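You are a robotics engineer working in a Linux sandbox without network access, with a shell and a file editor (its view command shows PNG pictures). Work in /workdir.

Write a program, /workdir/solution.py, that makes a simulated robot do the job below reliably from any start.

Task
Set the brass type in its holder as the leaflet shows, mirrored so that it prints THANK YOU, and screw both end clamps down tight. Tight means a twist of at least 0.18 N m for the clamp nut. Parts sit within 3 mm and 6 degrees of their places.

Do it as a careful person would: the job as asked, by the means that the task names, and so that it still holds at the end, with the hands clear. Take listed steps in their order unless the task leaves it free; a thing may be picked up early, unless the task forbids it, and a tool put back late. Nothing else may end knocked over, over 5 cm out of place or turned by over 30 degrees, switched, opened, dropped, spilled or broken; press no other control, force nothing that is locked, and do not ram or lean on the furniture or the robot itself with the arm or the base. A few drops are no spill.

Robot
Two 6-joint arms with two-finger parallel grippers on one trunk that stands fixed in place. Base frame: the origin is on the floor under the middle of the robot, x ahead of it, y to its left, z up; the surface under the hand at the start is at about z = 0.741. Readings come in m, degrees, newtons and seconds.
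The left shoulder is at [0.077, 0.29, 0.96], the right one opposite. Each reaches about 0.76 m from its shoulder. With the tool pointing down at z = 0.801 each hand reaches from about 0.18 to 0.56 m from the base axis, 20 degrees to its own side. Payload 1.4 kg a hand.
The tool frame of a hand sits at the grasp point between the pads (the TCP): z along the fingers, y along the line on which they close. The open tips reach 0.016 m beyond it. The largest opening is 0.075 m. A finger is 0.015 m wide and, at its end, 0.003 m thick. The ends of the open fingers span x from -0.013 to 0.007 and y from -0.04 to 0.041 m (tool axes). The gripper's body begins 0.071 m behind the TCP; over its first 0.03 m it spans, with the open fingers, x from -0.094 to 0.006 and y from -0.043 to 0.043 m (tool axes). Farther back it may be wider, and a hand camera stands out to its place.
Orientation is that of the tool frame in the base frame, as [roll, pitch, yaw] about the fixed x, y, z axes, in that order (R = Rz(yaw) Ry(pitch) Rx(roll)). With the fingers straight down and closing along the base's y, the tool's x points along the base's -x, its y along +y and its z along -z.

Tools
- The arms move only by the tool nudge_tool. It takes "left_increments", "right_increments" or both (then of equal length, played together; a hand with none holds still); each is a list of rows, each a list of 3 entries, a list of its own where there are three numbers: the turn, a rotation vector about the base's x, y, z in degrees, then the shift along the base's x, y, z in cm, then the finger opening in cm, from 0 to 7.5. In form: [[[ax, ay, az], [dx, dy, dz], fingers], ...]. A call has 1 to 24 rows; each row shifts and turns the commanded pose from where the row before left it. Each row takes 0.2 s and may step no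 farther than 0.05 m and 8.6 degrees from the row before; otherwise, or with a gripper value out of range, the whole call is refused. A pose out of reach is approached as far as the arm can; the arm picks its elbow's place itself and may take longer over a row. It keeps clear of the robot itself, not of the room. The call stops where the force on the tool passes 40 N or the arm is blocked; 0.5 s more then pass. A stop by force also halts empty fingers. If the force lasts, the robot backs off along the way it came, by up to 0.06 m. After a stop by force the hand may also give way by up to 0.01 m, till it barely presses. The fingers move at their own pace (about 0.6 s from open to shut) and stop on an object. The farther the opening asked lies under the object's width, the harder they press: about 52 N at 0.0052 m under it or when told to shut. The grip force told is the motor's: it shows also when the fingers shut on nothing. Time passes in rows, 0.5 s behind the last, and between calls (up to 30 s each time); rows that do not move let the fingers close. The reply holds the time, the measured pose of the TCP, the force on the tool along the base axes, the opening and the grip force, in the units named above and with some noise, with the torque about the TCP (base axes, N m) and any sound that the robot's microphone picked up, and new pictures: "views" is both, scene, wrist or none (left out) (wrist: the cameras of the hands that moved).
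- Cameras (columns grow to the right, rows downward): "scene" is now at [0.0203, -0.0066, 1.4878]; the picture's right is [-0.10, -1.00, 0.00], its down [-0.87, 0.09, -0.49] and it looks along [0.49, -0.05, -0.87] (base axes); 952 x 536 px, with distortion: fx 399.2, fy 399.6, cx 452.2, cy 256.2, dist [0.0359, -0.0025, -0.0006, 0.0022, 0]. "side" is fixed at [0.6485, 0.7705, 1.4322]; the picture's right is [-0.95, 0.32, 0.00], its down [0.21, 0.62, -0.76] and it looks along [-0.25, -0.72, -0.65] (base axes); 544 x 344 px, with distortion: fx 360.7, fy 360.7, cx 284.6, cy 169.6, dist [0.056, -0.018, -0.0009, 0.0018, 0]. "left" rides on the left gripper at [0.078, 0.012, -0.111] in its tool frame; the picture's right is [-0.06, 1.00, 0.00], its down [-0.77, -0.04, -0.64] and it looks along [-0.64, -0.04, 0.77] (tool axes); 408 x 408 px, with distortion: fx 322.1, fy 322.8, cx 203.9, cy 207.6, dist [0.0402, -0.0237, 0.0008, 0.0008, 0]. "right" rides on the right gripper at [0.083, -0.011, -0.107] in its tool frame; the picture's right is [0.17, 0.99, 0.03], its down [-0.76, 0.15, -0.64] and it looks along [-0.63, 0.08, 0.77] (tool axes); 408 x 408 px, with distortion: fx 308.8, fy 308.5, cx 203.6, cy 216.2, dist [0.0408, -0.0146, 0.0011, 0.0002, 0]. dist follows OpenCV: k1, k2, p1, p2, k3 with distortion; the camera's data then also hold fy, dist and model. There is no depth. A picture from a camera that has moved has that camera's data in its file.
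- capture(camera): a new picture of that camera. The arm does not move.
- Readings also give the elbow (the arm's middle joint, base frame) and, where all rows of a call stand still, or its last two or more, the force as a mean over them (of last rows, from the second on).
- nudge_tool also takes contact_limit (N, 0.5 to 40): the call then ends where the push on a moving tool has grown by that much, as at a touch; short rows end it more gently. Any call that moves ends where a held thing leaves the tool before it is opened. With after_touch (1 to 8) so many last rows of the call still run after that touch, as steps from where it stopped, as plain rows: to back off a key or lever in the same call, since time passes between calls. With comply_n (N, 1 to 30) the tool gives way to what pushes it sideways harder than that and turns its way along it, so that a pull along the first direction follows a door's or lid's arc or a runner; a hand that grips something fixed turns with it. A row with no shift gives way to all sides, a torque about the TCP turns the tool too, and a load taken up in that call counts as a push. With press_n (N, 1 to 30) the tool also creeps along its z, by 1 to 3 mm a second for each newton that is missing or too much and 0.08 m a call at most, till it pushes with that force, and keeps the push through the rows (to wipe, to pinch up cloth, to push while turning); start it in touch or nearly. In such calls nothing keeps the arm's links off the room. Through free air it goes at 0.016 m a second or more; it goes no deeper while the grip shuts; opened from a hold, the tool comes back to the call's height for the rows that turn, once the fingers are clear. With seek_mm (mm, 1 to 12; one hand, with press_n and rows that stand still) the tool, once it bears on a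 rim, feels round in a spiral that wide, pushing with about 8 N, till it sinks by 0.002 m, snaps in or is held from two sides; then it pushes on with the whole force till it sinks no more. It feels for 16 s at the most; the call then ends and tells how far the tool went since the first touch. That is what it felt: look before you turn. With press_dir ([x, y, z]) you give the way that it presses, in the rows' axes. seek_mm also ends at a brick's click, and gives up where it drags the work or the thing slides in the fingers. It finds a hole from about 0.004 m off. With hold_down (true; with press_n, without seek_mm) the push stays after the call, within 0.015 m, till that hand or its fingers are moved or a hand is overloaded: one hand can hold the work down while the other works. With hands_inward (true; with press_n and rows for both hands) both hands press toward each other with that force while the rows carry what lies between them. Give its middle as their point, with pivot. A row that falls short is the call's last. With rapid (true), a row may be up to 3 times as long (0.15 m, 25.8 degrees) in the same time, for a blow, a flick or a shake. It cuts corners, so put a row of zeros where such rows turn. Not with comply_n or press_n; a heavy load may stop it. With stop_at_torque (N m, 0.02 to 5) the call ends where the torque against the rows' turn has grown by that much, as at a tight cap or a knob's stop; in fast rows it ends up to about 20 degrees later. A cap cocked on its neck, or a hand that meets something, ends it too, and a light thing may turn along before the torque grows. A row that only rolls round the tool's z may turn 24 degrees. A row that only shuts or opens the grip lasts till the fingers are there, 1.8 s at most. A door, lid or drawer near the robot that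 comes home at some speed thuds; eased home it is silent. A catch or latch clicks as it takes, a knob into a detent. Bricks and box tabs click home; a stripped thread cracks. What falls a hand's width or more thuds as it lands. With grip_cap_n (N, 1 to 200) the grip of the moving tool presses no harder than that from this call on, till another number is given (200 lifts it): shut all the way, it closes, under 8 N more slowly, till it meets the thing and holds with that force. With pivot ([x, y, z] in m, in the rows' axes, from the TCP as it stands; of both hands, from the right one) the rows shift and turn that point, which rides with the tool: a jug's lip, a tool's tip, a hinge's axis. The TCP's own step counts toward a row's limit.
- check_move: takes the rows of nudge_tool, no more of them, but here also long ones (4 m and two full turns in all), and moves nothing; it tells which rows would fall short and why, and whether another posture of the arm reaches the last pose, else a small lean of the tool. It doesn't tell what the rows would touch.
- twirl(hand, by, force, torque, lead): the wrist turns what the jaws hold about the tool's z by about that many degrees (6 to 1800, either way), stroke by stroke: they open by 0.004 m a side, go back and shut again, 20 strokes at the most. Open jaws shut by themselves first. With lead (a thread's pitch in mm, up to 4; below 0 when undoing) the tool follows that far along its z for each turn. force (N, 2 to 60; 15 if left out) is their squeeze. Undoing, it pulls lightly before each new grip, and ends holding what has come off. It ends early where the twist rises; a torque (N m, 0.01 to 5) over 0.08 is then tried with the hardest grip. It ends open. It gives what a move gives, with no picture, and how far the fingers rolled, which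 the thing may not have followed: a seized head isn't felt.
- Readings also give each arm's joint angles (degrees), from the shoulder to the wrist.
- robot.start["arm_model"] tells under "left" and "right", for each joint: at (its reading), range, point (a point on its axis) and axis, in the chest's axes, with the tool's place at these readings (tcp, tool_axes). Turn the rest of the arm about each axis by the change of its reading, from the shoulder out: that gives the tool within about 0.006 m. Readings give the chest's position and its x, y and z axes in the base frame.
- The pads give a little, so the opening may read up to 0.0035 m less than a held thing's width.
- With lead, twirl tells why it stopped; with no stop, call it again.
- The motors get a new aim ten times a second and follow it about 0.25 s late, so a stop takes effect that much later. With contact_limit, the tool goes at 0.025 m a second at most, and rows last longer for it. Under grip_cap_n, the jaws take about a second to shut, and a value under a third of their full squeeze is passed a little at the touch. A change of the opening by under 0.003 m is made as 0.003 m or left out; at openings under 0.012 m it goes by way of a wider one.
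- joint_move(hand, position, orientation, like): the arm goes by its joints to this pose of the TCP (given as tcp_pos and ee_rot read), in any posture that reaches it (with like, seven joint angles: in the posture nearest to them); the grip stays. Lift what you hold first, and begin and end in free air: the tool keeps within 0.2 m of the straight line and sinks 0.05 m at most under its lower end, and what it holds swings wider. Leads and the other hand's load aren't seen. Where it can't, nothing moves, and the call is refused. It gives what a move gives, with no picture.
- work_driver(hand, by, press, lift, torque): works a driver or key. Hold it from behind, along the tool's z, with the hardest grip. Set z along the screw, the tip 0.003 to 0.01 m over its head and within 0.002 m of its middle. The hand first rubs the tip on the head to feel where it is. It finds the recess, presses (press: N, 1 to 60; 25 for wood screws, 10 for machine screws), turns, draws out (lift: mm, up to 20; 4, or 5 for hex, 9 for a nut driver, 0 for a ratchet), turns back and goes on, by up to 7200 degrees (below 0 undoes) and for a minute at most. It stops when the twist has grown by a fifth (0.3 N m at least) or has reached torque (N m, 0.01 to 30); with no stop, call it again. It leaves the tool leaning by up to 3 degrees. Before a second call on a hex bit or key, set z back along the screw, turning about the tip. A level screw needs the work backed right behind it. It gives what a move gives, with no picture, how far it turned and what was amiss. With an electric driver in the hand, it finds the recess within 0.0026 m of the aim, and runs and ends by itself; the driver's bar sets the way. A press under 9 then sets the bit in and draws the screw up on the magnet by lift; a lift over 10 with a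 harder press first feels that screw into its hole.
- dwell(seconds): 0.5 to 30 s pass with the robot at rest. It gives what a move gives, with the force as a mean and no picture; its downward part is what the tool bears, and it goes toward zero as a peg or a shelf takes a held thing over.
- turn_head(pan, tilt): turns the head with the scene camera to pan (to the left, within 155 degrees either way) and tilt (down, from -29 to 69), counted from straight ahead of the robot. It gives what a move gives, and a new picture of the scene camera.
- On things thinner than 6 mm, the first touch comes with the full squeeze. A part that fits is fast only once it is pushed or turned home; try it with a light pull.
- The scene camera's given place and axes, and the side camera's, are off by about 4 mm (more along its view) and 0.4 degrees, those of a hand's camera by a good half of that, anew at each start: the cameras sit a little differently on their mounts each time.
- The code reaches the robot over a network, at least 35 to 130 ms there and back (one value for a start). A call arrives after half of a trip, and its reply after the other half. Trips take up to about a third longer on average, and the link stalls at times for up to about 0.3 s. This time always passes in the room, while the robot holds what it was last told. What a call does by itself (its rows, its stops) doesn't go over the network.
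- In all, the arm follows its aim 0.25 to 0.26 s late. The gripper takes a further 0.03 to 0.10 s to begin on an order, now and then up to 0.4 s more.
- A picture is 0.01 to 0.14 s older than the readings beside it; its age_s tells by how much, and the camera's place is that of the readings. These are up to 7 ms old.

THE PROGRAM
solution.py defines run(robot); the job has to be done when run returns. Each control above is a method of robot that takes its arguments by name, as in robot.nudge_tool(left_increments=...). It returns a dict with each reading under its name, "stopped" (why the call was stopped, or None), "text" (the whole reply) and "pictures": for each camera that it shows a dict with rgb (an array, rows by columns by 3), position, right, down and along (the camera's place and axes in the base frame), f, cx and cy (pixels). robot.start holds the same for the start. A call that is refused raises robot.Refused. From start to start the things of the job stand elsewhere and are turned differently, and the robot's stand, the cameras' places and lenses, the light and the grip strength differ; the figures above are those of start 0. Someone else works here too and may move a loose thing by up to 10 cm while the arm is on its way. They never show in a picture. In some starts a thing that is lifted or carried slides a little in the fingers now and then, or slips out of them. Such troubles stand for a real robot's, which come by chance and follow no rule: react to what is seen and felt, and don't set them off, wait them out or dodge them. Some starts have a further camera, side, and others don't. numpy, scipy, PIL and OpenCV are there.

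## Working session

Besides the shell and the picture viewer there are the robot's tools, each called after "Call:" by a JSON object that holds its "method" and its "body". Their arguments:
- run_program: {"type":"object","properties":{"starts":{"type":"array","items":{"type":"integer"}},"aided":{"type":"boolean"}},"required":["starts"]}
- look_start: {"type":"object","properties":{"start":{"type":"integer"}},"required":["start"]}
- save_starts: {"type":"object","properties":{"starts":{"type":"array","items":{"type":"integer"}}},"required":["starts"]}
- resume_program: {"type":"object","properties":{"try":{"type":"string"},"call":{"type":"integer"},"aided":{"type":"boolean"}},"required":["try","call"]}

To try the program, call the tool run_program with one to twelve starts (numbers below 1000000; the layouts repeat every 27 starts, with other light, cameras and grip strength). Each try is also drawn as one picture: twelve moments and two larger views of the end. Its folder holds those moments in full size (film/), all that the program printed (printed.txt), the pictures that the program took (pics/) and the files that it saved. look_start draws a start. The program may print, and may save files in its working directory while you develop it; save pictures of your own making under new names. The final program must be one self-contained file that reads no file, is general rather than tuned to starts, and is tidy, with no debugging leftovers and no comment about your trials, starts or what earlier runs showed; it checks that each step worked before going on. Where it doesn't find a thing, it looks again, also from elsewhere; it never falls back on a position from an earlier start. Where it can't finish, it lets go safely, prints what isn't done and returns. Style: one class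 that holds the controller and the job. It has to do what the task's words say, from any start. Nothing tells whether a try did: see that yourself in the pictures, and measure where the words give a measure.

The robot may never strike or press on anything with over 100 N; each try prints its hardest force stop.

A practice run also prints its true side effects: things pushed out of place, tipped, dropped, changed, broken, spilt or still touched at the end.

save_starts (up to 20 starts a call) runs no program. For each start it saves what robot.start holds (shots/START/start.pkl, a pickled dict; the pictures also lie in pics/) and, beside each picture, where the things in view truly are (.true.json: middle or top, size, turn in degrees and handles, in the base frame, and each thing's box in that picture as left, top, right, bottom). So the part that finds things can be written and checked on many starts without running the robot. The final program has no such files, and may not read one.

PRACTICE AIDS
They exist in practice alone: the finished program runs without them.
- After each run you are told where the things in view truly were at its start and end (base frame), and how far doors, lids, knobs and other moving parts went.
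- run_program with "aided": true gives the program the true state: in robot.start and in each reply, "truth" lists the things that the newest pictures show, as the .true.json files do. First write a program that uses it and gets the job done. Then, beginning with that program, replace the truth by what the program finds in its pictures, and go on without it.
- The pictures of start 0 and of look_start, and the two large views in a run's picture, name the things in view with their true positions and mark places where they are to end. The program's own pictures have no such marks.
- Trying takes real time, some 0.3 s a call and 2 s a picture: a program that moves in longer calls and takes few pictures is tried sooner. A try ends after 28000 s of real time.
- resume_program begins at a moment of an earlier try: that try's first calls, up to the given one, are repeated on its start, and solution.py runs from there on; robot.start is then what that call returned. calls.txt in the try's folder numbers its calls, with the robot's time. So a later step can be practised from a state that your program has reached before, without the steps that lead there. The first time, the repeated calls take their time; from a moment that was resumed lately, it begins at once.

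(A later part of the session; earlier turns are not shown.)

Call:
{"method": "run_program", "body": {"starts": [1012,1014,1018,1022], "aided": true}}

```text
start 1012: the program ran to its end; ended at 913 s after 589 calls; force stops 0; side effects: none; picture: runs/050_start1012/film.png
truly, at the start (base frame, m): letter t type middle [0.551, -0.04, 0.743], turned -19.0 degrees; letter h type middle [0.582, 0.216, 0.743], turned 169.0 degrees; letter a type middle [0.59, -0.289, 0.743], turned -13.0 degrees; letter n type middle [0.537, -0.138, 0.743], turned 17.0 degrees; letter k type middle [0.557, 0.136, 0.743], turned 25.0 degrees; heart type middle [0.534, 0.076, 0.743], turned 13.0 degrees; letter y type middle [0.328, -0.075, 0.743], turned 80.0 degrees; letter o type middle [0.574, -0.005, 0.743], turned 24.0 degrees; letter u type middle [0.32, 0.031, 0.743], turned 95.0 degrees; end clamp middle [0.593, -0.104, 0.737], turned 25.0 degrees; end clamp middle [0.431, 0.302, 0.737], turned -125.0 degrees; clamp nut middle [0.52, -0.293, 0.738], turned -168.0 degrees; clamp nut middle [0.349, -0.019, 0.738], turned 49.0 degrees
truly, at the end (base frame, m): letter t type middle [0.551, -0.04, 0.743], turned -19.0 degrees; letter h type middle [0.582, 0.216, 0.743], turned 169.0 degrees; letter a type middle [0.59, -0.289, 0.743], turned -13.0 degrees; letter n type middle [0.537, -0.138, 0.743], turned 17.0 degrees; letter k type middle [0.557, 0.136, 0.743], turned 25.0 degrees; heart type middle [0.534, 0.076, 0.743], turned 13.0 degrees; letter y type middle [0.328, -0.075, 0.743], turned 80.0 degrees; letter o type middle [0.574, -0.005, 0.743], turned 24.0 degrees; letter u type middle [0.327, 0.019, 0.74], turned 101.0 degrees; end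 clamp middle [0.593, -0.104, 0.737], turned 25.0 degrees; end clamp middle [0.431, 0.302, 0.737], turned -125.0 degrees; clamp nut middle [0.416, 0.249, 0.738], turned 107.0 degrees; clamp nut middle [0.404, -0.201, 0.738], turned -91.0 degrees; glitter jar middle [0.627, -0.559, 0.753], turned -150.0 degrees
Setback: the nut (on its rim) is not where it was
Setback: the nut (on its rim) is not where it was
True
True
True
calls 589 pics 146 t 913 real 884 cpu 52

start 1014: the program ran to its end; ended at 661 s after 419 calls; force stops 0; side effects: none; picture: runs/050_start1014/film.png
truly, at the start (base frame, m): letter t type middle [0.504, 0.357, 0.752], turned 118.0 degrees; letter h type middle [0.531, -0.263, 0.752], turned -51.0 degrees; letter a type middle [0.569, 0.316, 0.752], turned -42.0 degrees; letter n type middle [0.604, 0.073, 0.752], turned 148.0 degrees; letter k type middle [0.496, 0.056, 0.752], turned -59.0 degrees; heart type middle [0.567, 0.043, 0.752], turned -53.0 degrees; letter y type middle [0.515, 0.137, 0.752], turned -135.0 degrees; letter o type middle [0.452, -0.166, 0.752], turned 132.0 degrees; letter u type middle [0.377, -0.046, 0.752], turned 16.0 degrees; end clamp middle [0.36, 0.097, 0.746], turned -135.0 degrees; end clamp middle [0.492, 0.257, 0.746], turned 67.0 degrees; clamp nut middle [0.513, -0.033, 0.746], turned 70.0 degrees; clamp nut middle [0.324, -0.183, 0.746], turned -83.0 degrees; leaflet middle [0.752, 0.278, 0.873], turned -89.0 degrees
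truly, at the end (base frame, m): letter t type middle [0.504, 0.357, 0.752], turned 118.0 degrees; letter h type middle [0.531, -0.263, 0.752], turned -51.0 degrees; letter a type middle [0.569, 0.316, 0.752], turned -42.0 degrees; letter n type middle [0.604, 0.073, 0.752], turned 148.0 degrees; letter k type middle [0.496, 0.056, 0.752], turned -59.0 degrees; heart type middle [0.567, 0.043, 0.752], turned -53.0 degrees; letter y type middle [0.515, 0.137, 0.752], turned -135.0 degrees; letter o type middle [0.452, -0.166, 0.752], turned 132.0 degrees; letter u type middle [0.377, -0.046, 0.752], turned 16.0 degrees; end clamp middle [0.36, 0.097, 0.746], turned -135.0 degrees; end clamp middle [0.492, 0.257, 0.746], turned 67.0 degrees; clamp nut middle [0.31, 0.012, 0.746], turned 36.0 degrees; clamp nut middle [0.341, -0.185, 0.746], turned 48.0 degrees
True
True
True
calls 419 pics 99 t 661 real 660 cpu 38

start 1018: the program ran to its end; ended at 584 s after 374 calls; force stops 0; side effects: none; picture: runs/050_start1018/film.png
truly, at the start (base frame, m): letter t type middle [0.516, -0.186, 0.758], turned -96.0 degrees; letter h type middle [0.568, 0.42, 0.758], turned 157.0 degrees; letter a type middle [0.523, 0.33, 0.758], turned -74.0 degrees; letter n type middle [0.405, 0.328, 0.758], turned 40.0 degrees; letter k type middle [0.623, -0.06, 0.758], turned 69.0 degrees; heart type middle [0.393, 0.145, 0.758], turned 166.0 degrees; letter y type middle [0.408, 0.034, 0.758], turned 151.0 degrees; letter o type middle [0.612, 0.012, 0.758], turned 138.0 degrees; letter u type middle [0.538, -0.095, 0.758], turned 150.0 degrees; end clamp middle [0.359, -0.141, 0.752], turned -96.0 degrees; end clamp middle [0.624, 0.397, 0.752],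 turned 50.0 degrees; clamp nut middle [0.553, 0.132, 0.753], turned -99.0 degrees; clamp nut middle [0.438, -0.067, 0.753], turned 13.0 degrees
truly, at the end (base frame, m): letter t type middle [0.546, -0.135, 0.758], turned -95.0 degrees; letter h type middle [0.568, 0.42, 0.758], turned 157.0 degrees; letter a type middle [0.523, 0.33, 0.758], turned -74.0 degrees; letter n type middle [0.405, 0.328, 0.758], turned 40.0 degrees; letter k type middle [0.623, -0.06, 0.758], turned 69.0 degrees; heart type middle [0.393, 0.145, 0.758], turned 166.0 degrees; letter y type middle [0.408, 0.034, 0.758], turned 151.0 degrees; letter o type middle [0.612, 0.012, 0.758], turned 138.0 degrees; letter u type middle [0.538, -0.095, 0.758], turned 150.0 degrees; end clamp middle [0.359, -0.141, 0.752], turned -96.0 degrees; end clamp middle [0.624, 0.397, 0.752], turned 50.0 degrees; clamp nut middle [0.372, -0.236, 0.753], turned -136.0 degrees; clamp nut middle [0.435, -0.21, 0.753], turned 97.0 degrees
True
True
True
calls 374 pics 92 t 584 real 564 cpu 40

start 1022: the program ran to its end; ended at 485 s after 305 calls; force stops 0; side effects: none; picture: runs/050_start1022/film.png
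truly, at the start (base frame, m): letter t type middle [0.375, 0.173, 0.742], turned 96.0 degrees; letter h type middle [0.548, -0.246, 0.742], turned -71.0 degrees; letter a type middle [0.577, 0.301, 0.742], turned -83.0 degrees; letter n type middle [0.551, 0.078, 0.742], turned 105.0 degrees; letter k type middle [0.371, 0.1, 0.742], turned 180.0 degrees; heart type middle [0.58, -0.174, 0.742], turned 165.0 degrees; letter y type middle [0.62, 0.081, 0.742], turned -7.0 degrees; letter o type middle [0.641, -0.249, 0.742], turned -142.0 degrees; letter u type middle [0.614, 0.165, 0.742], turned -112.0 degrees; end clamp middle [0.619, -0.324, 0.736], turned -119.0 degrees; end clamp middle [0.454, 0.33, 0.736], turned -12.0 degrees; clamp nut middle [0.39, 0.006, 0.736], turned 145.0 degrees; clamp nut middle [0.375, -0.18, 0.736], turned -27.0 degrees; glitter jar middle [0.695, -0.521, 0.751], turned -93.0 degrees
truly, at the end (base frame, m): letter t type middle [0.375, 0.173, 0.742], turned 96.0 degrees; letter h type middle [0.548, -0.246, 0.742], turned -71.0 degrees; letter a type middle [0.577, 0.301, 0.742], turned -83.0 degrees; letter n type middle [0.551, 0.078, 0.742], turned 105.0 degrees; letter k type middle [0.371, 0.1, 0.742], turned 180.0 degrees; heart type middle [0.58, -0.174, 0.742], turned 165.0 degrees; letter y type middle [0.62, 0.081, 0.742], turned -7.0 degrees; letter o type middle [0.641, -0.249, 0.742], turned -142.0 degrees; letter u type middle [0.614, 0.165, 0.742], turned -112.0 degrees; end clamp middle [0.619, -0.324, 0.736], turned -119.0 degrees; end clamp middle [0.454, 0.33, 0.736], turned -12.0 degrees; clamp nut middle [0.385, -0.003, 0.736], turned 109.0 degrees; clamp nut middle [0.392, -0.218, 0.736], turned 12.0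 degrees
True
True
True
calls 305 pics 78 t 485 real 459 cpu 28
```

```bash
cd /workdir/runs && for s in 1012 1014 1018 1022; do echo == $s; grep "ONRIM\|STOCK\|RESCUE\|SETBACK\|MOVE\|SLID" 050_start$s/notes.txt | cut -c1-210; done
```

```text
== 1012
[53] MOVE nut right 120.0 47.0 0.2 True 3.72
[88] ONRIM [([0.52, -0.293, 0.738], 0), ([0.337, -0.002, 0.746], 122)]
[118] RESCUE [330.    8.  744.3] 0.0
[118] MOVE fallen part left 285.0 15.0 0.0 False 3.34
[168] STOCK [('nut', array([ 519.4, -293.6])), ('nut (on its rim)', array([346.8, -39.3]))] [] [([0.52, -0.293, 0.738], 0), ([0.347, -0.039, 0.745], 90)]
[168] MOVE nut (on its rim) right 15.0 22.0 -2.0 True 2.58
[193] STOCK [('nut', array([ 517.1, -296.4])), ('nut (on its rim)', array([ 380.4, -199.2]))] [] [([0.52, -0.293, 0.738], 0), ([0.385, -0.196, 0.744], 90)]
[193] MOVE nut (on its rim) right 0.0 47.0 -6.5 True 2.39
[197] SETBACK the nut (on its rim) is not where it was
[206] STOCK [('nut', array([ 517. , -296.2])), ('nut (on its rim)', array([ 378.7, -199.1]))] [] [([0.52, -0.293, 0.738], 0), ([0.385, -0.196, 0.744], 90)]
[206] MOVE nut (on its rim) right 0.0 5.0 0.0 True 0.94
[233] STOCK [('nut', array([ 516., -297.])), ('nut (on its rim)', array([ 381.2, -199.2]))] [] [([0.52, -0.293, 0.738], 0), ([0.383, -0.195, 0.745], 90)]
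[233] MOVE nut (on its rim) right 0.0 47.0 -6.5 True 2.42
[237] SETBACK the nut (on its rim) is not where it was
[246] STOCK [('nut', array([ 516. , -296.9])), ('nut (on its rim)', array([ 379.2, -197.9]))] [] [([0.52, -0.293, 0.738], 0), ([0.383, -0.195, 0.745], 90)]
[246] MOVE nut (on its rim) right 345.0 5.0 0.0 True 2.69
[274] STOCK [('nut', array([ 515.9, -297.2])), ('nut (on its rim)', array([ 378.9, -199.4]))] [] [([0.52, -0.293, 0.738], 0), ([0.384, -0.196, 0.745], 90)]
[274] MOVE nut (on its rim) right 0.0 47.0 -6.5 True 2.55
[305] STOCK [('nut', array([ 515.4, -297.7])), ('nut', array([ 399. , -204.5]))] [] [([0.52, -0.293, 0.738], 0), ([0.404, -0.201, 0.738], 0)]
[305] MOVE nut right 90.0 47.0 0.2 True 3.14
[320]    SLID [ 0.  -0.  -1.2 -6.9  0.   0. ]
[329] ONRIM [([0.522, -0.27, 0.745], 90), ([0.404, -0.201, 0.738], 0)]
[337] STOCK [('nut', array([ 398.9, -204.5])), ('nut (on its rim)', array([ 513.3, -275.6]))] [] [([0.522, -0.27, 0.745], 90), ([0.404, -0.201, 0.738], 0)]
[337] MOVE nut (on its rim) right 0.0 36.0 0.0 True 2.88
[372] STOCK [('nut', array([ 398.9, -204.5])), ('nut (on its rim)', array([384.4, 195.7]))] [] [([0.387, 0.2, 0.745], 90), ([0.404, -0.201, 0.738], 0)]
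[372] MOVE nut (on its rim) left 0.0 5.0 0.0 True 1.4
[402] STOCK [('nut', array([ 398.9, -204.5])), ('nut (on its rim)', array([373.6, 207.5]))] [] [([0.374, 0.21, 0.745], 90), ([0.404, -0.201, 0.738], 0)]
[402] MOVE nut (on its rim) left 0.0 47.0 -6.5 True 2.89
[432] STOCK [('nut', array([ 399. , -204.2])), ('nut (upturned)', array([388.8, 217.8]))] [] [([0.392, 0.222, 0.738], 180), ([0.404, -0.201, 0.738], 0)]
[432] MOVE nut (upturned) left 60.0 47.0 0.2 True 3.34
[461] STOCK [('nut', array([ 398.9, -204. ])), ('nut (on its rim)', array([403.3, 230.2]))] [] [([0.407, 0.234, 0.744], 90), ([0.404, -0.201, 0.738], 0)]
[461] MOVE nut (on its rim) left 0.0 47.0 -6.5 True 4.1
[491] STOCK [('nut', array([ 398.9, -203.9])), ('nut', array([412.7, 244.9]))] [] [([0.416, 0.249, 0.738], 0), ([0.404, -0.201, 0.738], 0)]
[491] MOVE nut right 315.0 47.0 0.2 True 3.39
[518] ONRIM [([0.416, 0.249, 0.738], 0), ([0.423, -0.209, 0.745], 90)]
[529] STOCK [('nut', array([412.7, 245. ])), ('nut (on its rim)', array([ 417.6, -212.2]))] [] [([0.416, 0.249, 0.738], 0), ([0.423, -0.209, 0.745], 90)]
[529] MOVE nut (on its rim) right 345.0 15.0 0.0 True 1.7
[556] STOCK [('nut', array([412.8, 244.9])), ('nut (on its rim)', array([ 379.9, -199.8]))] [] [([0.416, 0.249, 0.738], 0), ([0.385, -0.196, 0.744], 90)]
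[556] MOVE nut (on its rim) right 0.0 47.0 -6.5 True 2.27
[586] STOCK [('nut', array([412.7, 244.9])), ('nut', array([ 398.6, -204. ]))] [] [([0.416, 0.249, 0.738], 0), ([0.404, -0.201, 0.738], 0)]
== 1014
[53] MOVE nut right 30.0 15.0 0.0 True 1.02
[79] MOVE nut right 255.0 47.0 0.2 True 2.56
[105] ONRIM [([0.389, -0.212, 0.753], 90), ([0.324, -0.183, 0.746], 0)]
[113] STOCK [('nut', array([ 328.5, -180.4])), ('nut (on its rim)', array([ 394.3, -210. ]))] [] [([0.389, -0.212, 0.753], 90), ([0.324, -0.183, 0.746], 0)]
[113] MOVE nut (on its rim) right 270.0 15.0 0.0 False 3.34
[139] STOCK [('nut', array([ 328.2, -180.1])), ('nut (on its rim)', array([320.5,   0.3]))] [] [([0.316, -0.002, 0.753], 90), ([0.324, -0.183, 0.746], 0)]
[139] MOVE nut (on its rim) right 0.0 15.0 0.0 True 0.14
[166] STOCK [('nut', array([ 328. , -179.9])), ('nut (on its rim)', array([ 380.8, -200. ]))] [] [([0.377, -0.202, 0.753], 90), ([0.324, -0.183, 0.746], 0)]
[166] MOVE nut (on its rim) right 0.0 47.0 -6.5 True 2.56
[195] STOCK [('nut', array([ 327.8, -180. ])), ('nut', array([ 401.1, -206.8]))] [] [([0.397, -0.209, 0.746], 0), ([0.324, -0.183, 0.746], 0)]
[195] MOVE nut right 105.0 47.0 0.2 True 2.43
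[220] ONRIM [([0.397, -0.209, 0.746], 0), ([0.318, -0.164, 0.753], 90)]
[228] STOCK [('nut', array([ 401. , -206.9])), ('nut (on its rim)', array([ 322.1, -161.1]))] [] [([0.397, -0.209, 0.746], 0), ([0.318, -0.164, 0.753], 90)]
[228] MOVE nut (on its rim) right 0.0 15.0 0.0 True 0.14
[254] STOCK [('nut', array([ 400.2, -207. ])), ('nut (on its rim)', array([ 342.4, -201.1]))] [] [([0.397, -0.209, 0.746], 0), ([0.34, -0.204, 0.753], 90)]
[254] MOVE nut (on its rim) right 0.0 47.0 -6.5 True 2.61
[285] STOCK [('nut', array([ 400.2, -206.9])), ('nut', array([ 343.8, -182.2]))] [] [([0.397, -0.209, 0.746], 0), ([0.341, -0.185, 0.746], 0)]
[285] MOVE nut right 300.0 47.0 0.2 True 2.56
[312] ONRIM [([0.398, -0.229, 0.753], 90), ([0.341, -0.185, 0.746], 0)]
[322] STOCK [('nut', array([ 343.8, -182.2])), ('nut (on its rim)', array([ 400.3, -227.6]))] [] [([0.398, -0.229, 0.753], 90), ([0.341, -0.185, 0.746], 0)]
[322] MOVE nut (on its rim) right 270.0 15.0 0.0 False 3.34
[349] STOCK [('nut', array([ 343.6, -181.9])), ('nut (on its rim)', array([320.7,  -1.9]))] [] [([0.319, -0.006, 0.753], 90), ([0.341, -0.185, 0.746], 0)]
[349] MOVE nut (on its rim) left 180.0 15.0 0.0 True 0.14
[381] STOCK [('nut', array([ 343.6, -181.5])), ('nut (on its rim)', array([319.3,  -2.4]))] [] [([0.316, -0.005, 0.753], 90), ([0.341, -0.185, 0.746], 0)]
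[381] MOVE nut (on its rim) right 0.0 47.0 -6.5 True 2.8
[416] STOCK [('nut', array([ 343.6, -181.5])), ('nut', array([313. ,  14.6]))] [] [([0.31, 0.012, 0.746], 0), ([0.341, -0.185, 0.746], 0)]
== 1018
[62] MOVE nut right 300.0 47.0 0.2 True 3.36
[85] ONRIM [([0.553, 0.132, 0.753], 0), ([0.446, -0.083, 0.76], 90)]
[93] STOCK [('nut', array([551.8, 130.1])), ('nut (on its rim)', array([445.3, -84.7]))] [] [([0.553, 0.132, 0.753], 0), ([0.446, -0.083, 0.76], 90)]
[93] MOVE nut (on its rim) right 0.0 15.0 0.0 True 0.14
[121] STOCK [('nut', array([551.3, 130.2])), ('nut (on its rim)', array([ 398.8, -201.3]))] [] [([0.553, 0.132, 0.753], 0), ([0.4, -0.2, 0.76], 90)]
[121] MOVE nut (on its rim) right 0.0 47.0 -6.5 True 2.49
[150] STOCK [('nut', array([551.2, 130.2])), ('nut', array([ 414.8, -213.6]))] [] [([0.553, 0.132, 0.753], 0), ([0.416, -0.213, 0.753], 0)]
[150] MOVE nut left 0.0 15.0 0.0 False 3.93
[180] MOVE nut right 120.0 47.0 0.2 True 3.38
[208] ONRIM [([0.305, 0.014, 0.759], 90), ([0.416, -0.213, 0.753], 0)]
[217] STOCK [('nut', array([ 415.1, -213.5])), ('nut (on its rim)', array([304.5,  11.7]))] [] [([0.305, 0.014, 0.759], 90), ([0.416, -0.213, 0.753], 0)]
[217] MOVE nut (on its rim) right 180.0 15.0 0.0 True 0.14
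[244] STOCK [('nut', array([ 415.4, -213.7])), ('nut (on its rim)', array([ 358.8, -219.5]))] [] [([0.361, -0.218, 0.759], 90), ([0.416, -0.213, 0.753], 0)]
[244] MOVE nut (on its rim) right 0.0 47.0 -6.5 True 2.73
[277] STOCK [('nut', array([ 415.4, -213.6])), ('nut', array([ 371.4, -236.7]))] [] [([0.372, -0.236, 0.753], 0), ([0.416, -0.213, 0.753], 0)]
[277] MOVE nut right 300.0 47.0 0.2 True 2.82
[302] ONRIM [([0.372, -0.236, 0.753], 0), ([0.42, -0.233, 0.76], 90)]
[310] STOCK [('nut', array([ 371.3, -236.8])), ('nut (on its rim)', array([ 419.2, -235.7]))] [] [([0.372, -0.236, 0.753], 0), ([0.42, -0.233, 0.76], 90)]
[310] MOVE nut (on its rim) right 0.0 15.0 0.0 True 0.22
[338] STOCK [('nut', array([ 371.1, -236.8])), ('nut (on its rim)', array([ 421.5, -199.4]))] [] [([0.372, -0.236, 0.753], 0), ([0.423, -0.198, 0.76], 90)]
[338] MOVE nut (on its rim) right 0.0 47.0 -6.5 True 2.43
[371] STOCK [('nut', array([ 371.2, -237. ])), ('nut', array([ 433.6, -211.4]))] [] [([0.372, -0.236, 0.753], 0), ([0.435, -0.21, 0.753], 0)]
== 1022
[53] MOVE nut right 300.0 47.0 0.2 True 2.17
[78] ONRIM [([0.39, 0.006, 0.736], 0), ([0.382, -0.195, 0.743], 90)]
[86] STOCK [('nut', array([388.9,   7.7])), ('nut (on its rim)', array([ 382. , -191.2]))] [] [([0.39, 0.006, 0.736], 0), ([0.382, -0.195, 0.743], 90)]
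[86] MOVE nut (on its rim) right 0.0 15.0 0.0 True 0.14
[114] STOCK [('nut', array([387.8,   6.5])), ('nut (on its rim)', array([ 381.5, -198.8]))] [] [([0.39, 0.006, 0.736], 0), ([0.384, -0.201, 0.743], 90)]
[114] MOVE nut (on its rim) right 0.0 47.0 -6.5 True 2.16
[143] STOCK [('nut', array([387.5,   6.8])), ('nut', array([ 391.2, -215.5]))] [] [([0.39, 0.006, 0.736], 0), ([0.393, -0.217, 0.736], 0)]
[143] MOVE nut right 135.0 47.0 0.2 True 3.76
[166] ONRIM [([0.372, 0.012, 0.743], 90), ([0.393, -0.217, 0.736], 0)]
[175] STOCK [('nut', array([ 391.4, -215.6])), ('nut (on its rim)', array([370.3,  13.3]))] [] [([0.372, 0.012, 0.743], 90), ([0.393, -0.217, 0.736], 0)]
[175] MOVE nut (on its rim) right 0.0 47.0 -6.5 True 4.13
[206] STOCK [('nut', array([ 391.5, -215.2])), ('nut', array([382.5,   0.1]))] [] [([0.385, -0.003, 0.736], 0), ([0.393, -0.217, 0.736], 0)]
[206] MOVE nut right 300.0 47.0 0.2 True 2.16
[229] ONRIM [([0.385, -0.003, 0.736], 0), ([0.397, -0.236, 0.743], 90)]
[237] STOCK [('nut', array([382.5,   0.2])), ('nut (on its rim)', array([ 395.1, -234.4]))] [] [([0.385, -0.003, 0.736], 0), ([0.397, -0.236, 0.743], 90)]
[237] MOVE nut (on its rim) right 180.0 15.0 0.0 True 0.14
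[265] STOCK [('nut', array([382.4,  -0.3])), ('nut (on its rim)', array([ 379.8, -200. ]))] [] [([0.385, -0.003, 0.736], 0), ([0.383, -0.204, 0.743], 90)]
[265] MOVE nut (on its rim) right 0.0 47.0 -6.5 True 2.16
[302] STOCK [('nut', array([382.4,  -0.2])), ('nut', array([ 389.7, -215.4]))] [] [([0.385, -0.003, 0.736], 0), ([0.392, -0.218, 0.736], 0)]
```

```bash
cd /workdir && rm -rf src_050 && cp -r src src_050 && cat src/10_* && sed -n 1,130p src/30_*
```

```text
"""Sets the brass type of THANK YOU in its holder and screws both end clamps down.

Lengths are in metres and angles in radians; a pose is a 4 x 4 matrix. The holder's frame has
x along the row to the right, y away from the red stripe and z up from the top of the plate.
A part's frame stands on its foot and is parallel to the holder's once the part is in place.
"""
import itertools
from collections import Counter
from contextlib import suppress
from types import SimpleNamespace as Record

import cv2
import numpy as np
from scipy.ndimage import gaussian_filter1d
from scipy.spatial import ConvexHull
from scipy.spatial.transform import Rotation

MM = 0.001
DEG = np.pi / 180
EX, EY, EZ = np.eye(3)


# ---------------------------------------------------------------- geometry

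def rotation(vector):
    return cv2.Rodrigues(np.asarray(vector, float))[0]


def rotation_vector(matrix):
    skew = (matrix - matrix.T)[[2, 0, 1], [1, 2, 0]] / 2
    if np.trace(matrix) < -0.9:
        return Rotation.from_matrix(matrix).as_rotvec()
    return skew / np.sinc(np.arctan2(np.linalg.norm(skew), (np.trace(matrix) - 1) / 2) / np.pi)


def pose(position=(0, 0, 0), axes=np.eye(3)):
    result = np.eye(4)
    result[:3, :3] = axes
    result[:3, 3] = position
    return result


def upright(position, yaw):
    return pose(position, rotation(yaw * EZ))


def inverse(frame):
    return pose(-frame[:3, 3] @ frame[:3, :3], frame[:3, :3].T)


def apply(frame, points):
    return np.asarray(points) @ frame[:3, :3].T + frame[:3, 3]


def screw(vector):
    """The pose for three shifts followed by a rotation vector."""
    return pose(vector[:3], rotation(vector[3:]))


def between(first, second):
    """The shift and turn that lead from the first pose to the second, in the first one's axes."""
    step = inverse(first) @ second
    return np.r_[step[:3, 3], rotation_vector(step[:3, :3])]


def shifted(frame, shift):
    return pose(frame[:3, 3] + shift, frame[:3, :3])


def turned(frame, vector, pivot):
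    turn = rotation(vector)
    return pose(pivot + turn @ (frame[:3, 3] - pivot), turn @ frame[:3, :3])


def wrap(angle, period=2 * np.pi):
    return (angle + period / 2) % period - period / 2


def yaw_of(frame):
    return np.arctan2(frame[1, 0] - frame[0, 1], frame[0, 0] + frame[1, 1])


def unit(vectors):
    return vectors / np.maximum(np.linalg.norm(vectors, axis=-1, keepdims=True), 1e-12)


def tool_axes(heading, lean, bank=0.0):
    """Fingers down with the camera looking along heading, then swung to the left by bank and forward by lean."""
    return rotation(heading * EZ) @ rotation(bank * EX) @ rotation(-lean * EY) @ np.diag([-1.0, 1.0, -1.0])


def corners(xs, ys, zs):
    return np.array(list(itertools.product(xs, ys, zs)), float)


def solid(points):
    """The bounding planes of the convex hull of the points."""
    return np.unique(ConvexHull(points).equations.round(9), axis=0)


def hidden(eye, points, planes, margin):
    """Whether the lines from the eye to the points pass through a solid grown by the margin."""
    start = planes[:, :3] @ eye + planes[:, 3] - margin
    end = points @ planes[:, :3].T + planes[:, 3] - margin
    cross = start / np.where(np.abs(start - end) < 1e-12, 1e-12, start - end)
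    enter = np.where(start > 0, np.where(end > 0, 2, cross), 0).max(-1)
    leave = np.where((start <= 0) & (end > 0), cross, 1).min(-1)
    return enter < leave


def arc(x, y, radius, first=0, last=345, count=24):
    angles = np.linspace(first, last, count) * DEG
    return [(x + radius * np.cos(a), y + radius * np.sin(a)) for a in angles]


def rectangle(left, right, near, far):
    return [(left, near), (right, near), (right, far), (left, far)]



# ---------------------------------------------------------------- pictures

SCATTER = np.random.default_rng(0).normal(size=(60, 6)) * np.linspace(0, 1.5, 60)[:, None] ** 0.5


def make_view(picture):
    axes = Rotation.from_matrix(np.c_[picture["right"], picture["down"], picture["along"]]).as_matrix()
    focal = np.array([picture["f"], picture.get("fy", picture["f"])], float)
    return Record(image=np.asarray(picture["rgb"], np.float32), pose=pose(picture["position"], axes), focal=focal,
                  centre=np.array([picture["cx"], picture["cy"]], float),
                  lens=np.array(picture.get("dist", np.zeros(5)), float), arm=None, blockers=[])


def project(view, points):
    """Pixels of points given in the camera's frame."""
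    flat = np.clip(points[..., :2] / np.maximum(points[..., 2:], 1e-3), -2, 2)
    x, y = flat[..., 0], flat[..., 1]
    k1, k2, p1, p2, k3 = view.lens
    r2 = x * x + y * y
    gain = 1 + r2 * (k1 + r2 * (k2 + r2 * k3))
    bent = np.stack([x * gain + 2 * p1 * x * y + p2 * (r2 + 2 * x * x),
                     y * gain + p1 * (r2 + 2 * y * y) + 2 * p2 * x * y], -1)
    return bent * view.focal + view.centre


def in_sight(view, points, blockers=(), margin=1.5 * MM, border=4):
    """Which of the points, given in the camera's frame, show in the picture."""
    pixels = project(view, points)
    seen = (np.abs(points[..., :2]).max(-1) < 1.6 * points[..., 2]) & (points[..., 2] > 0.02)
    seen &= ((pixels > border) & (pixels < np.array(view.image.shape[1::-1]) - 1 - border)).all(-1)
    for frame, planes in [*view.blockers, *blockers]:
        local = inverse(frame)
        seen[seen] = ~hidden(local[:3, 3], apply(local, points[seen]), planes, margin)
    return seen


def sample(image, pixels):
    pixels = pixels.astype(np.float32)
    return cv2.remap(image, pixels[..., 0], pixels[..., 1], cv2.INTER_CUBIC, borderMode=cv2.BORDER_REPLICATE)


def flatten(view, plane, half, step, blockers=()):
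    """The picture as seen square on to the xy plane of a pose in the camera's frame; rows run along y."""
    xs, ys = (np.arange(-round(h / step), round(h / step) + 1) * step for h in np.broadcast_to(half, 2))
    grid = np.stack(np.meshgrid(xs, ys, [0.0]), -1)[:, :, 0]
    points = apply(plane, grid)
    return sample(view.image, project(view, points)), in_sight(view, points, blockers, border=1), grid


def find_edges(image, pixels, normals, looks, reach):
    """For each pixel, how far along its normal the likeliest edges lie, and how far each is to be trusted."""
    offsets = np.arange(-reach - 3, reach + 3.01, 0.5)
    along = normals[:, ::-1] * [-1, 1]
    line = pixels[:, None] + offsets[:, None] * normals[:, None]
    profile = np.mean([sample(image, line + side * along[:, None]) for side in (-1.2, 0, 1.2)], 0)
    slope = 2 * gaussian_filter1d(profile, 1.3, axis=1, order=1, mode="nearest")
    strength = np.where(looks[:, None] <= TINT, np.linalg.norm(slope, axis=2),
                        np.einsum("nkc,nc->nk", slope, EDGE_COLOUR[looks]))
    inner = strength[:, 1:-1]
    peaks = inner.clip(0) * (inner > strength[:, :-2]) * (inner >= strength[:, 2:]) * (np.abs(offsets[1:-1]) <= reach)
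    greening = gaussian_filter1d(greenness(profile), 4, axis=1, order=1, mode="nearest")[:, 1:-1]
    trust = (1 - 4 / (peaks + 2)).clip(0) * np.where(looks[:, None] == TINT, (greening / 0.02).clip(0.15, 1), 1)
    rows, best = np.arange(len(pixels))[:, None], np.argsort(-trust, axis=1)[:, :int(1 + min(reach / 2, 6))]
    before, top, after = (strength[rows, best + k] for k in range(3))
    fine = 0.25 * (before - after) / np.minimum(before - 2 * top + after, -1e-9)
    return offsets[best + 1] + np.clip(fine, -0.5, 0.5), trust[rows, best]


def align(jacobian, offsets, trust, steps, prior, astray, blur):
    """Draws each trial step on to the edges nearest to it; gives the best step, its misses and its weights."""
    for scale in (*np.geomspace(blur, 0.8, 6), None):
        misses = offsets - (steps @ jacobian.T)[..., None]
        weights = trust / (1 + (misses / (scale or 1.0)) ** 2) ** 2
        nearest = weights.argmax(2)[..., None]
        misses, weights = (np.take_along_axis(values, nearest, 2)[..., 0] for values in (misses, weights))
        if scale:
            pull = (weights[..., None] * jacobian).transpose(0, 2, 1) / (0.7 * scale) ** 2
            steps = steps + np.linalg.solve(pull @ jacobian + prior,
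                                            pull @ misses[..., None] - prior @ (astray + steps)[..., None])[..., 0]
    best = np.argmax(weights.sum(1) - 0.3 * np.einsum("si,ij,sj->s", astray + steps, prior, astray + steps))
    return steps[best], misses[best], weights[best]


def fit_shape(view, outline, guess, spread, blockers=()):
    """Fits a shape's edges to the picture, starting from poses around its guessed one in the camera's frame.

    Spread is the covariance of the guess. The result holds the pose, the information that the picture
    gives on it, and the share of the edge points in sight that were found.
    """
    prior, estimate = np.linalg.inv(spread), guess
    for reach in (None, 4, 2.5):
        eye = inverse(estimate)[:3, 3]
        seen = in_sight(view, apply(estimate, outline.edges[:, :3]), blockers)
        for planes in outline.solids:
            seen &= ~hidden(eye, outline.edges[:, :3], planes, -0.05 * MM)
        edges = outline.edges[seen]
        if len(edges) < 8:
            return Record(pose=guess, information=np.zeros((6, 6)), share=0.0)
        points, looks = edges[:, :3], edges[:, 6].astype(int)
        pixels = project(view, apply(estimate, points))
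        moves = np.stack([project(view, apply(estimate, points + 1e-5 * e)) - pixels for e in np.eye(3)], 2) / 1e-5
        normals = unit(np.einsum("nij,nj->ni", moves, edges[:, 3:6]))[:, ::-1] * [-1, 1]
        pull = np.einsum("ni,nij->nj", normals, moves)
        jacobian, steps = np.c_[pull, np.cross(points, pull)], np.zeros((1, 6))
        if reach is None:
            steps = SCATTER @ np.linalg.cholesky(spread).T
            reach = np.clip(round(3 * np.percentile(np.std(steps @ jacobian.T, 0), 80)), 4, 40)
        offsets, trust = find_edges(view.image, pixels, normals, looks, reach)
        if (looks == PALE).any():
            found = pixels[:, None] + offsets[..., None] * normals[:, None]
            gaps = np.linalg.norm(found[:, :, None] - pixels[looks == PALE], axis=3).min(2)
            trust = np.where((looks[:, None] == PALE) | (gaps > 2.5) | (len(steps) > 1), trust, trust.clip(0, 0.15))
        step, misses, weights = align(jacobian, offsets, trust * edges[:, 7:], steps, prior, between(guess, estimate),
                                      max(reach / 4, 1.2))
        estimate = estimate @ screw(step)
    found = (np.abs(misses) < 0.9) & (weights > 0.04 * edges[:, 7])
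    return Record(pose=estimate, information=(jacobian * weights[:, None]).T @ jacobian / 0.6 ** 2,
                  share=float(np.average(found, weights=edges[:, 7])))


def correlate(feature, valid, template, mask):
    """Normalised correlation of a masked template with the valid part of a feature picture."""
    def slide(picture, kernel):
        return cv2.matchTemplate(picture.astype(np.float32), kernel.astype(np.float32), cv2.TM_CCORR)

    feature = (feature - feature.mean()) * valid
    count = np.maximum(slide(valid, mask), 1)
    mean, level = slide(feature, mask) / count, slide(valid, template * mask) / count
```

```bash
cd /workdir && cat src/40_* src/62_* src/90_*
```

```text
# ---------------------------------------------------------------- arm kinematics

MOVING_JOINTS = [0, 1, 3, 4, 5, 6]
# What is unknown about an arm: its stand's shift and tilt, each joint's offset and passing play,
# and a further shift that comes as the elbow straightens.
SHIFT, TILT, OFFSET, PLAY, STRETCH = slice(0, 3), slice(3, 5), slice(5, 11), slice(11, 17), slice(17, 20)
PLAY_SIZE = np.array([0.12, 0.08, 0.08, 0.14, 0.16, 0.12]) * DEG
ARM_SIGMA = np.r_[np.array([10, 4, 10]) * MM, np.array([0.6, 1.6, 0.6, 2, 2, 4.5, 1.6, 2.5]) * DEG, PLAY_SIZE,
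                  np.full(3, 6 * MM)]
BACKLASH = np.array([0.19, 0, 0, 0, 0, 0]) * DEG


def make_chain(model, chest):
    """An arm's six joints in the base frame; the axes of the last two meet at the wrist."""
    def rows(key):
        return np.array(model[key], float)[MOVING_JOINTS]

    points, axes = apply(chest, rows("point")), unit(rows("axis")) @ chest[:3, :3].T
    tool = chest @ pose(model["tcp"], Rotation.from_matrix(np.transpose(model["tool_axes"])).as_matrix())
    return Record(zero=rows("at") * DEG, limits=rows("range") * DEG, points=points, axes=axes, tool=tool,
                  wrist=points[5] + axes[5] * (axes[5] @ (points[4] - points[5])))


def forward(chain, joints):
    frame = chain.tool
    for axis, point, angle in zip(chain.axes[::-1], chain.points[::-1], (joints - chain.zero)[::-1]):
        frame = turned(frame, axis * angle, point)
    return frame


def angle_about(axis, first, second):
    sine = axis @ (first[[1, 2, 0]] * second[[2, 0, 1]] - first[[2, 0, 1]] * second[[1, 2, 0]])
    return np.arctan2(sine, first @ second - (first @ axis) * (second @ axis))


def solve_joints(chain, tool):
    """The joint angles, elbow up, that give the tool's pose; None beyond the stretched arm."""
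    axes, points, normal = chain.axes, chain.points, chain.axes[1]
    motion = tool @ inverse(chain.tool)
    swing = angle_about(axes[0], chain.wrist - points[0], apply(motion, chain.wrist) - points[0])
    motion = turned(motion, -swing * axes[0], points[0])
    turn = motion[:3, :3]
    pitch = angle_about(normal, axes[5], turn @ axes[5])
    turn = rotation(-pitch * normal) @ turn
    side = angle_about(axes[4], axes[5], turn @ axes[5])
    roll = angle_about(axes[5], axes[4], rotation(-side * axes[4]) @ turn @ axes[4])
    span = apply(motion, chain.wrist) - rotation(pitch * normal) @ (chain.wrist - points[3]) - points[1]
    upper, fore = points[2] - points[1], points[3] - points[2]
    cosine = (span @ span - upper @ upper - fore @ fore) / (2 * np.linalg.norm(upper) * np.linalg.norm(fore))
    if abs(cosine) >= 1:
        return None
    elbow = np.arccos(cosine) - angle_about(normal, upper, fore)
    shoulder = angle_about(normal, upper + rotation(elbow * normal) @ fore, span)
    return wrap(chain.zero + [swing, shoulder, elbow, pitch - shoulder - elbow, side, roll])


def freedom(chain, joints):
    """The least angle by which the joints could still turn before a limit or the stretched elbow."""
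    if joints is None:
        return -1.0
    return min((joints - chain.limits[:, 0]).min(), (chain.limits[:, 1] - joints).min(), (joints[2] - 20 * DEG) / 2)


def mismatch(tool, target):
    """The shift and turn from the tool to the target in base axes."""
    return np.r_[target[:3, 3] - tool[:3, 3], rotation_vector(target[:3, :3] @ tool[:3, :3].T)]


def slopes_at(chain, joints, point):
    """How a point of the tool shifts, and the tool turns, with each joint."""
    tool, *nudged = (forward(chain, joints + step) @ pose(point) for step in (0, *1e-5 * np.eye(6)))
    return np.transpose([mismatch(tool, other) for other in nudged]) / 1e-5


def polar_pose(chain, bearing, reach, height, heading=0.0, lean=0.0, bank=0.0):
    """The tool's pose from its bearing and distance from the arm's stand; heading counts from the bearing."""
    x, y = chain.points[0, :2] + reach * np.array([np.cos(bearing), np.sin(bearing)])
    return pose((x, y, height), tool_axes(bearing + heading, lean, bank))


def polar_of(chain, tool):
    x, y = tool[:2, 3] - chain.points[0, :2]
    bearing, heading = np.arctan2(y, x), np.arctan2(-tool[0, 1], tool[1, 1])
    return np.array([bearing, np.hypot(x, y), tool[2, 3], wrap(heading - bearing),
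                     np.arctan2(-tool[2, 0], -tool[2, 2]), np.arcsin(tool[2, 1])])


def steps_along(chain, path):
    """The tool's shifts and turns between the joint angles of a path."""
    tools = [forward(chain, joints) for joints in path]
    return np.array([mismatch(*pair) for pair in zip(tools, tools[1:])])


def strides(steps, shift, turn):
    """How many strides of at most this shift and this turn each step takes."""
    return np.maximum(np.linalg.norm(steps[..., :3], axis=-1) / shift, np.linalg.norm(steps[..., 3:], axis=-1) / turn)


def bridged(chain, path):
    """A path of joint angles with more put in where a step is too long for one row."""
    counts = 2 + strides(steps_along(chain, path), 48 * MM, 8.3 * DEG).astype(int)
    return np.vstack([path[0], *(np.linspace(*leg)[1:] for leg in zip(path, path[1:], counts))])


def eased(chain, path, pace):
    """Joint angles, a row apart, that start and end gently along a path of joint angles."""
    path = np.array(path)
    rows = np.maximum(strides(steps_along(chain, path), 34 * MM, 6.8 * DEG),
                      np.abs(np.diff(path, axis=0)).max(1) / (7.5 * DEG)) / pace
    marks = np.r_[0, np.cumsum(rows + 1e-9)]
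    ramp = np.arange(1, np.ceil(marks[-1] + 1.6) + 1)
    speeds = np.minimum(ramp, ramp[::-1]).clip(0, 2.5)
    reached = np.cumsum(speeds) / speeds.sum() * marks[-1]
    return list(np.transpose([np.interp(reached, marks, column) for column in path.T]))


def stand_of(chain, errors, elbow):
    """How the arm's stand seems displaced at this reading of the elbow; a big shift fades as the arm stretches."""
    fading = errors[STRETCH] - errors[SHIFT] * np.linalg.norm(errors[SHIFT]) / (20 * MM)
    shift = errors[SHIFT] + fading / (1 + (elbow / (35 * DEG)) ** 4)
    return shifted(turned(np.eye(4), [*errors[TILT], 0], chain.points[0]), shift)


def true_pose(chain, errors, joints):
    """Where the tool truly is at these joint readings."""
    return stand_of(chain, errors, joints[2]) @ forward(chain, joints + errors[OFFSET] + errors[PLAY])


def readings_for(chain, errors, tool):
    """The joint readings at which the tool truly has this pose, or None."""
    stand = stand_of(chain, errors, 60 * DEG)
    for _ in range(6):
        joints = solve_joints(chain, inverse(stand) @ tool)
        if joints is None:
            return None
        joints = joints - errors[OFFSET] - errors[PLAY]
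        change = stand_of(chain, errors, joints[2]) - stand
        if np.abs(change).max() < 0.2 * MM:
            break
        stand += 0.8 * change
    return joints


# ---------------------------------------------------------------- the running estimate of everything unknown

def add_unknowns(belief, mean, sigma):
    """Adds independent unknowns to the estimate and gives their slots."""
    slots = len(belief.mean) + np.arange(len(mean))
    belief.mean, belief.spread = np.pad(belief.mean, (0, len(mean))), np.pad(belief.spread, (0, len(mean)))
    reset_unknowns(belief, slots, mean, sigma)
    return slots


def reset_unknowns(belief, slots, mean, sigma):
    fade_unknowns(belief, slots, np.zeros(len(slots)), sigma)
    belief.mean[slots] = mean


def fade_unknowns(belief, slots, kept, sigma):
    """Keeps only a share of what is known on these unknowns, which scatter about zero."""
    belief.mean[slots] *= kept
    belief.spread[slots] *= kept[:, None]
    belief.spread[:, slots] *= kept
    belief.spread[slots, slots] += (1 - kept ** 2) * np.square(sigma)


def doubt_unknowns(belief, slots, sigma):
    belief.spread[slots, slots] += np.square(sigma)


def linearise(predict, mean, slots):
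    """A predicted pose and how it shifts and turns with each of the slots."""
    centre, columns = predict(mean), []
    for slot in slots:
        nudged = mean.copy()
        nudged[slot] += 1e-5
        columns.append(between(centre, predict(nudged)) / 1e-5)
    return centre, np.transpose(columns)


def foresee(belief, predict, slots):
    """A predicted pose and its covariance."""
    centre, slopes = linearise(predict, belief.mean, slots)
    return centre, slopes @ belief.spread[np.ix_(slots, slots)] @ slopes.T


def assimilate(belief, predict, slots, measured, information, gate=60):
    """Updates the estimate with a measured pose unless that is too far from the predicted one."""
    strengths, directions = np.linalg.eigh((information + information.T) / 2)
    whiten, mean = (directions * np.sqrt(strengths.clip(0))).T, belief.mean
    for _ in range(2):
        centre, slopes = linearise(predict, mean, slots)
        surprise = whiten @ (between(centre, measured) + slopes @ (mean - belief.mean)[slots])
        slopes = whiten @ slopes
        cross = belief.spread[:, slots] @ slopes.T
        inner = np.linalg.inv(slopes @ cross[slots] + np.eye(6))
        mean = belief.mean + cross @ inner @ surprise
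    if surprise @ inner @ surprise > gate:
        return False
    spread = belief.spread - cross @ inner @ cross.T
    belief.mean, belief.spread = mean, (spread + spread.T) / 2
    return True


def blunted(fit, shift, turn, depth=0.0):
    """A fit's information, less what a shape's own faults put in doubt; depth is a share of the distance."""
    floor = np.diag(np.r_[np.full(3, shift), np.broadcast_to(turn, 3)] ** 2)
    eye = depth * inverse(fit.pose)[:3, 3]
    floor[:3, :3] += np.outer(eye, eye)
    return fit.information @ np.linalg.inv(np.eye(6) + floor @ fit.information)

    # ------------------------------------------------------------ moving

    def anchor(self, arm, joints):
        """Commands the pose outright, so that the rows that follow start from a known one."""
        tool = forward(arm.chain, joints)
        reply = self.call("joint_move", hand=arm.hand, position=tool[:3, 3].tolist(),
                          orientation=Rotation.from_matrix(tool[:3, :3]).as_euler("xyz", degrees=True).tolist())
        if reply["stopped"]:
            raise Setback(reply["stopped"])
        arm.command, arm.adrift = joints, False

    def drive(self, arm, commands, opening=None, passed=(), **stop):
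        """Sends the joint commands as rows; False if a stop on torque, when asked for, ended them."""
        arm.opening, arm.parked = arm.opening if opening is None else min(opening, FULL_OPENING), False
        path = bridged(arm.chain, [arm.command, *commands])
        for first in range(0, len(path) - 1, MOST_ROWS):
            last = min(first + MOST_ROWS, len(path) - 1)
            rows = [[(step[3:] / DEG).tolist(), (100 * step[:3]).tolist(), 100 * arm.opening]
                    for step in steps_along(arm.chain, path[first:last + 1])]
            arm.passed = passed if last == len(path) - 1 else ()
            reply = self.call("nudge_tool", **{arm.hand + "_increments": rows}, **stop)
            if reply["stopped"]:
                self.say("STOPPED", reply["stopped"])
                if stop and "torque" in reply["stopped"]:
                    return False
                raise Setback(reply["stopped"])
            arm.command = path[last]
            if "out of reach" in reply["text"]:
                self.anchor(arm, arm.command)
        return True

    def set_fingers(self, arm, opening):
        self.drive(arm, [arm.command] * 2, opening)

    def reach(self, arm, tool):
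        """The joint readings for the pose, or for one that leans out as little farther as the arm needs."""
        across = rotation(polar_of(arm.chain, tool)[0] * EZ) @ EY
        for lean in np.arange(16) * DEG:
            joints = self.joints_for(arm, turned(tool, -lean * across, tool[:3, 3]))
            if freedom(arm.chain, joints) >= 0:
                return joints
        raise Setback(f"a pose is beyond the {arm.hand} arm's reach")

    def follow(self, arm, tools, pace=1.0, opening=None, **stop):
        """Leads the tool through the poses, asking as much more of each joint as friction holds it back."""
        path = [self.reach(arm, tool) for tool in tools]
        commands, strain, reached, run = [], arm.command - arm.joints, arm.joints, np.zeros(6)
        for joints in eased(arm.chain, [arm.joints, *path], pace):
            step = np.where(np.abs(joints - reached) > 0.12 * DEG, joints - reached, 0)
            strain = np.select([step > 0, step < 0], arm.lag, strain)
            reached, run = reached + step, np.where(step * run < 0, step, run + step)
            commands.append(joints + strain)
        finished = self.drive(arm, commands + commands[-1:], opening, path[:-1], **stop)
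        if not stop:
            surprise = (arm.command - arm.joints - arm.lag).clip(-0.4 * DEG, 0.4 * DEG)
            arm.lag += 0.25 * np.array([run > 3 * DEG, run < -3 * DEG]) * surprise
        return finished

    def glide(self, arm, tool, pace=0.3, opening=None):
        """Moves the tool straight to the pose."""
        start = self.tool(arm)
        step = mismatch(start, tool)
        count = 1 + int(strides(step, 10 * MM, 5 * DEG))
        self.follow(arm, [shifted(turned(start, share * step[3:], start[:3, 3]), share * step[:3])
                          for share in np.arange(1, count + 1) / count], pace, opening)

    def lower(self, arm, tool, point=TIP * EZ):
        """Lets the tool down by small steps, steering a point of it with the wrist, till it is at the pose or borne."""
        outward = rotation(polar_of(arm.chain, tool)[0] * EZ)
        way, heights = np.sign(arm.command - arm.joints - arm.lag.mean(0))[4], []
        while len(heights) < 5 or heights[-5] - heights[-1] > 1.2 * MM:
            radial, sideways, rise = (apply(tool, point) - apply(self.tool(arm), point)) @ outward
            self.say("     lower", -np.array([radial, sideways, rise]) * 1e3, (arm.command - arm.joints) / DEG)
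            in_line = np.hypot(radial, sideways) < 1.4 * MM + max(-rise, 0) / 2
            if in_line and rise > -0.8 * MM:
                return
            slopes, command = outward.T @ slopes_at(arm.chain, arm.joints, point)[:3], arm.command.copy()
            if abs(sideways) > 0.3 * MM:
                change = np.clip(0.7 * sideways / slopes[1, 4], -0.4 * DEG, 0.4 * DEG)
                command[4] += change + (np.sign(change) - way) * 0.15 * DEG
                way = np.sign(change)
            push = 0.55 * radial
            if abs(radial) > 1 * MM:
                command[3] += np.sign(radial) * np.clip(0.4 * abs(radial), 0.7 * MM, 1.6 * MM) / slopes[0, 3]
                push = 0
            shift = outward @ [push, 0, -1.4 * MM * in_line]
            command = solve_joints(arm.chain, shifted(forward(arm.chain, command), shift))
            if freedom(arm.chain, command) < 0:
                return
            self.drive(arm, [command] * 2)
            heights.append(apply(self.tool(arm), point)[2])

    def headroom(self, arm, tool, joints):
        """The hand's distance from the robot's own stand and from the cards, which lean back as they rise."""
        wrist = true_pose(arm.chain, self.belief.mean[arm.slots], np.r_[joints[:4], 90 * DEG, 0])
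        points = np.vstack([apply(tool, hand_skin(arm.mount, 35 * MM)), apply(wrist, WRIST_SKIN)])
        shadows = points - (CARD_SLOPE * (points[:, 2:] - self.bench()) + 7 * MM) * EX
        return min(self.room[map_cells(shadows)].min(), points[:, 0].min() - STAND_FRONT)

    def route(self, arm, start, end):
        """Poses on an arc about the arm's stand, drawn in or out as far as it takes to pass the cards and the robot."""
        first, last = polar_of(arm.chain, start), polar_of(arm.chain, end)
        count = 3 + int(np.abs((last - first) / [4 * DEG, 0.02, 0.02, 10 * DEG, 6 * DEG, 6 * DEG]).max())
        shares, best, widest = np.linspace(0, 1, count)[1:-1], None, -1
        for inward in (0, 0.03, -0.03, 0.06, -0.06, 0.1, -0.1, 0.15, -0.15):
            polars = first + shares[:, None] * (last - first)
            polars[:, 1] -= inward * np.sqrt(np.sin(np.pi * shares))
            tools = [polar_pose(arm.chain, *polar) for polar in polars]
            path = [self.joints_for(arm, tool) for tool in tools]
            if min(freedom(arm.chain, joints) for joints in path) < 0:
                continue
            room = min(self.headroom(arm, tool, joints) for tool, joints in zip(tools, path))
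            if room > widest + 3 * MM:
                best, widest = tools, room
            if widest > 40 * MM:
                break
        if widest <= 0:
            raise Setback(f"there is no free way for the {arm.hand} arm")
        return best + [end]

    def raised(self, tool):
        return shifted(tool, max(self.bench() + TRAVEL_HEIGHT - tool[2, 3], 0) * EZ)

    def travel(self, arm, tool, opening=None):
        """Moves the tool up, across and down to the pose."""
        start, end = self.raised(self.tool(arm)), self.raised(tool)
        if start[2, 3] > self.tool(arm)[2, 3] + 15 * MM:
            self.glide(arm, start)
        if arm.adrift:
            self.anchor(arm, arm.command)
        self.follow(arm, self.route(arm, start, end), 0.7 if arm.held else 1.0, opening)
        if end[2, 3] > tool[2, 3]:
            self.glide(arm, tool)

    def park(self, arm):
        if arm.parked:
            return
        tool = pose((0.3, 0.47 * arm.side, 1.0), tool_axes(30 * DEG * arm.side, 0))
        if self.tool(arm)[2, 3] < tool[2, 3] - 0.06:
            self.travel(arm, tool)
        self.anchor(arm, solve_joints(arm.chain, tool))
        arm.parked = True

    def use(self, arm):
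        """Clears the bench for this arm."""
        for other in self.arms:
            if other is not arm:
                self.park(other)


def run(robot):
    Typesetter(robot).work()
```

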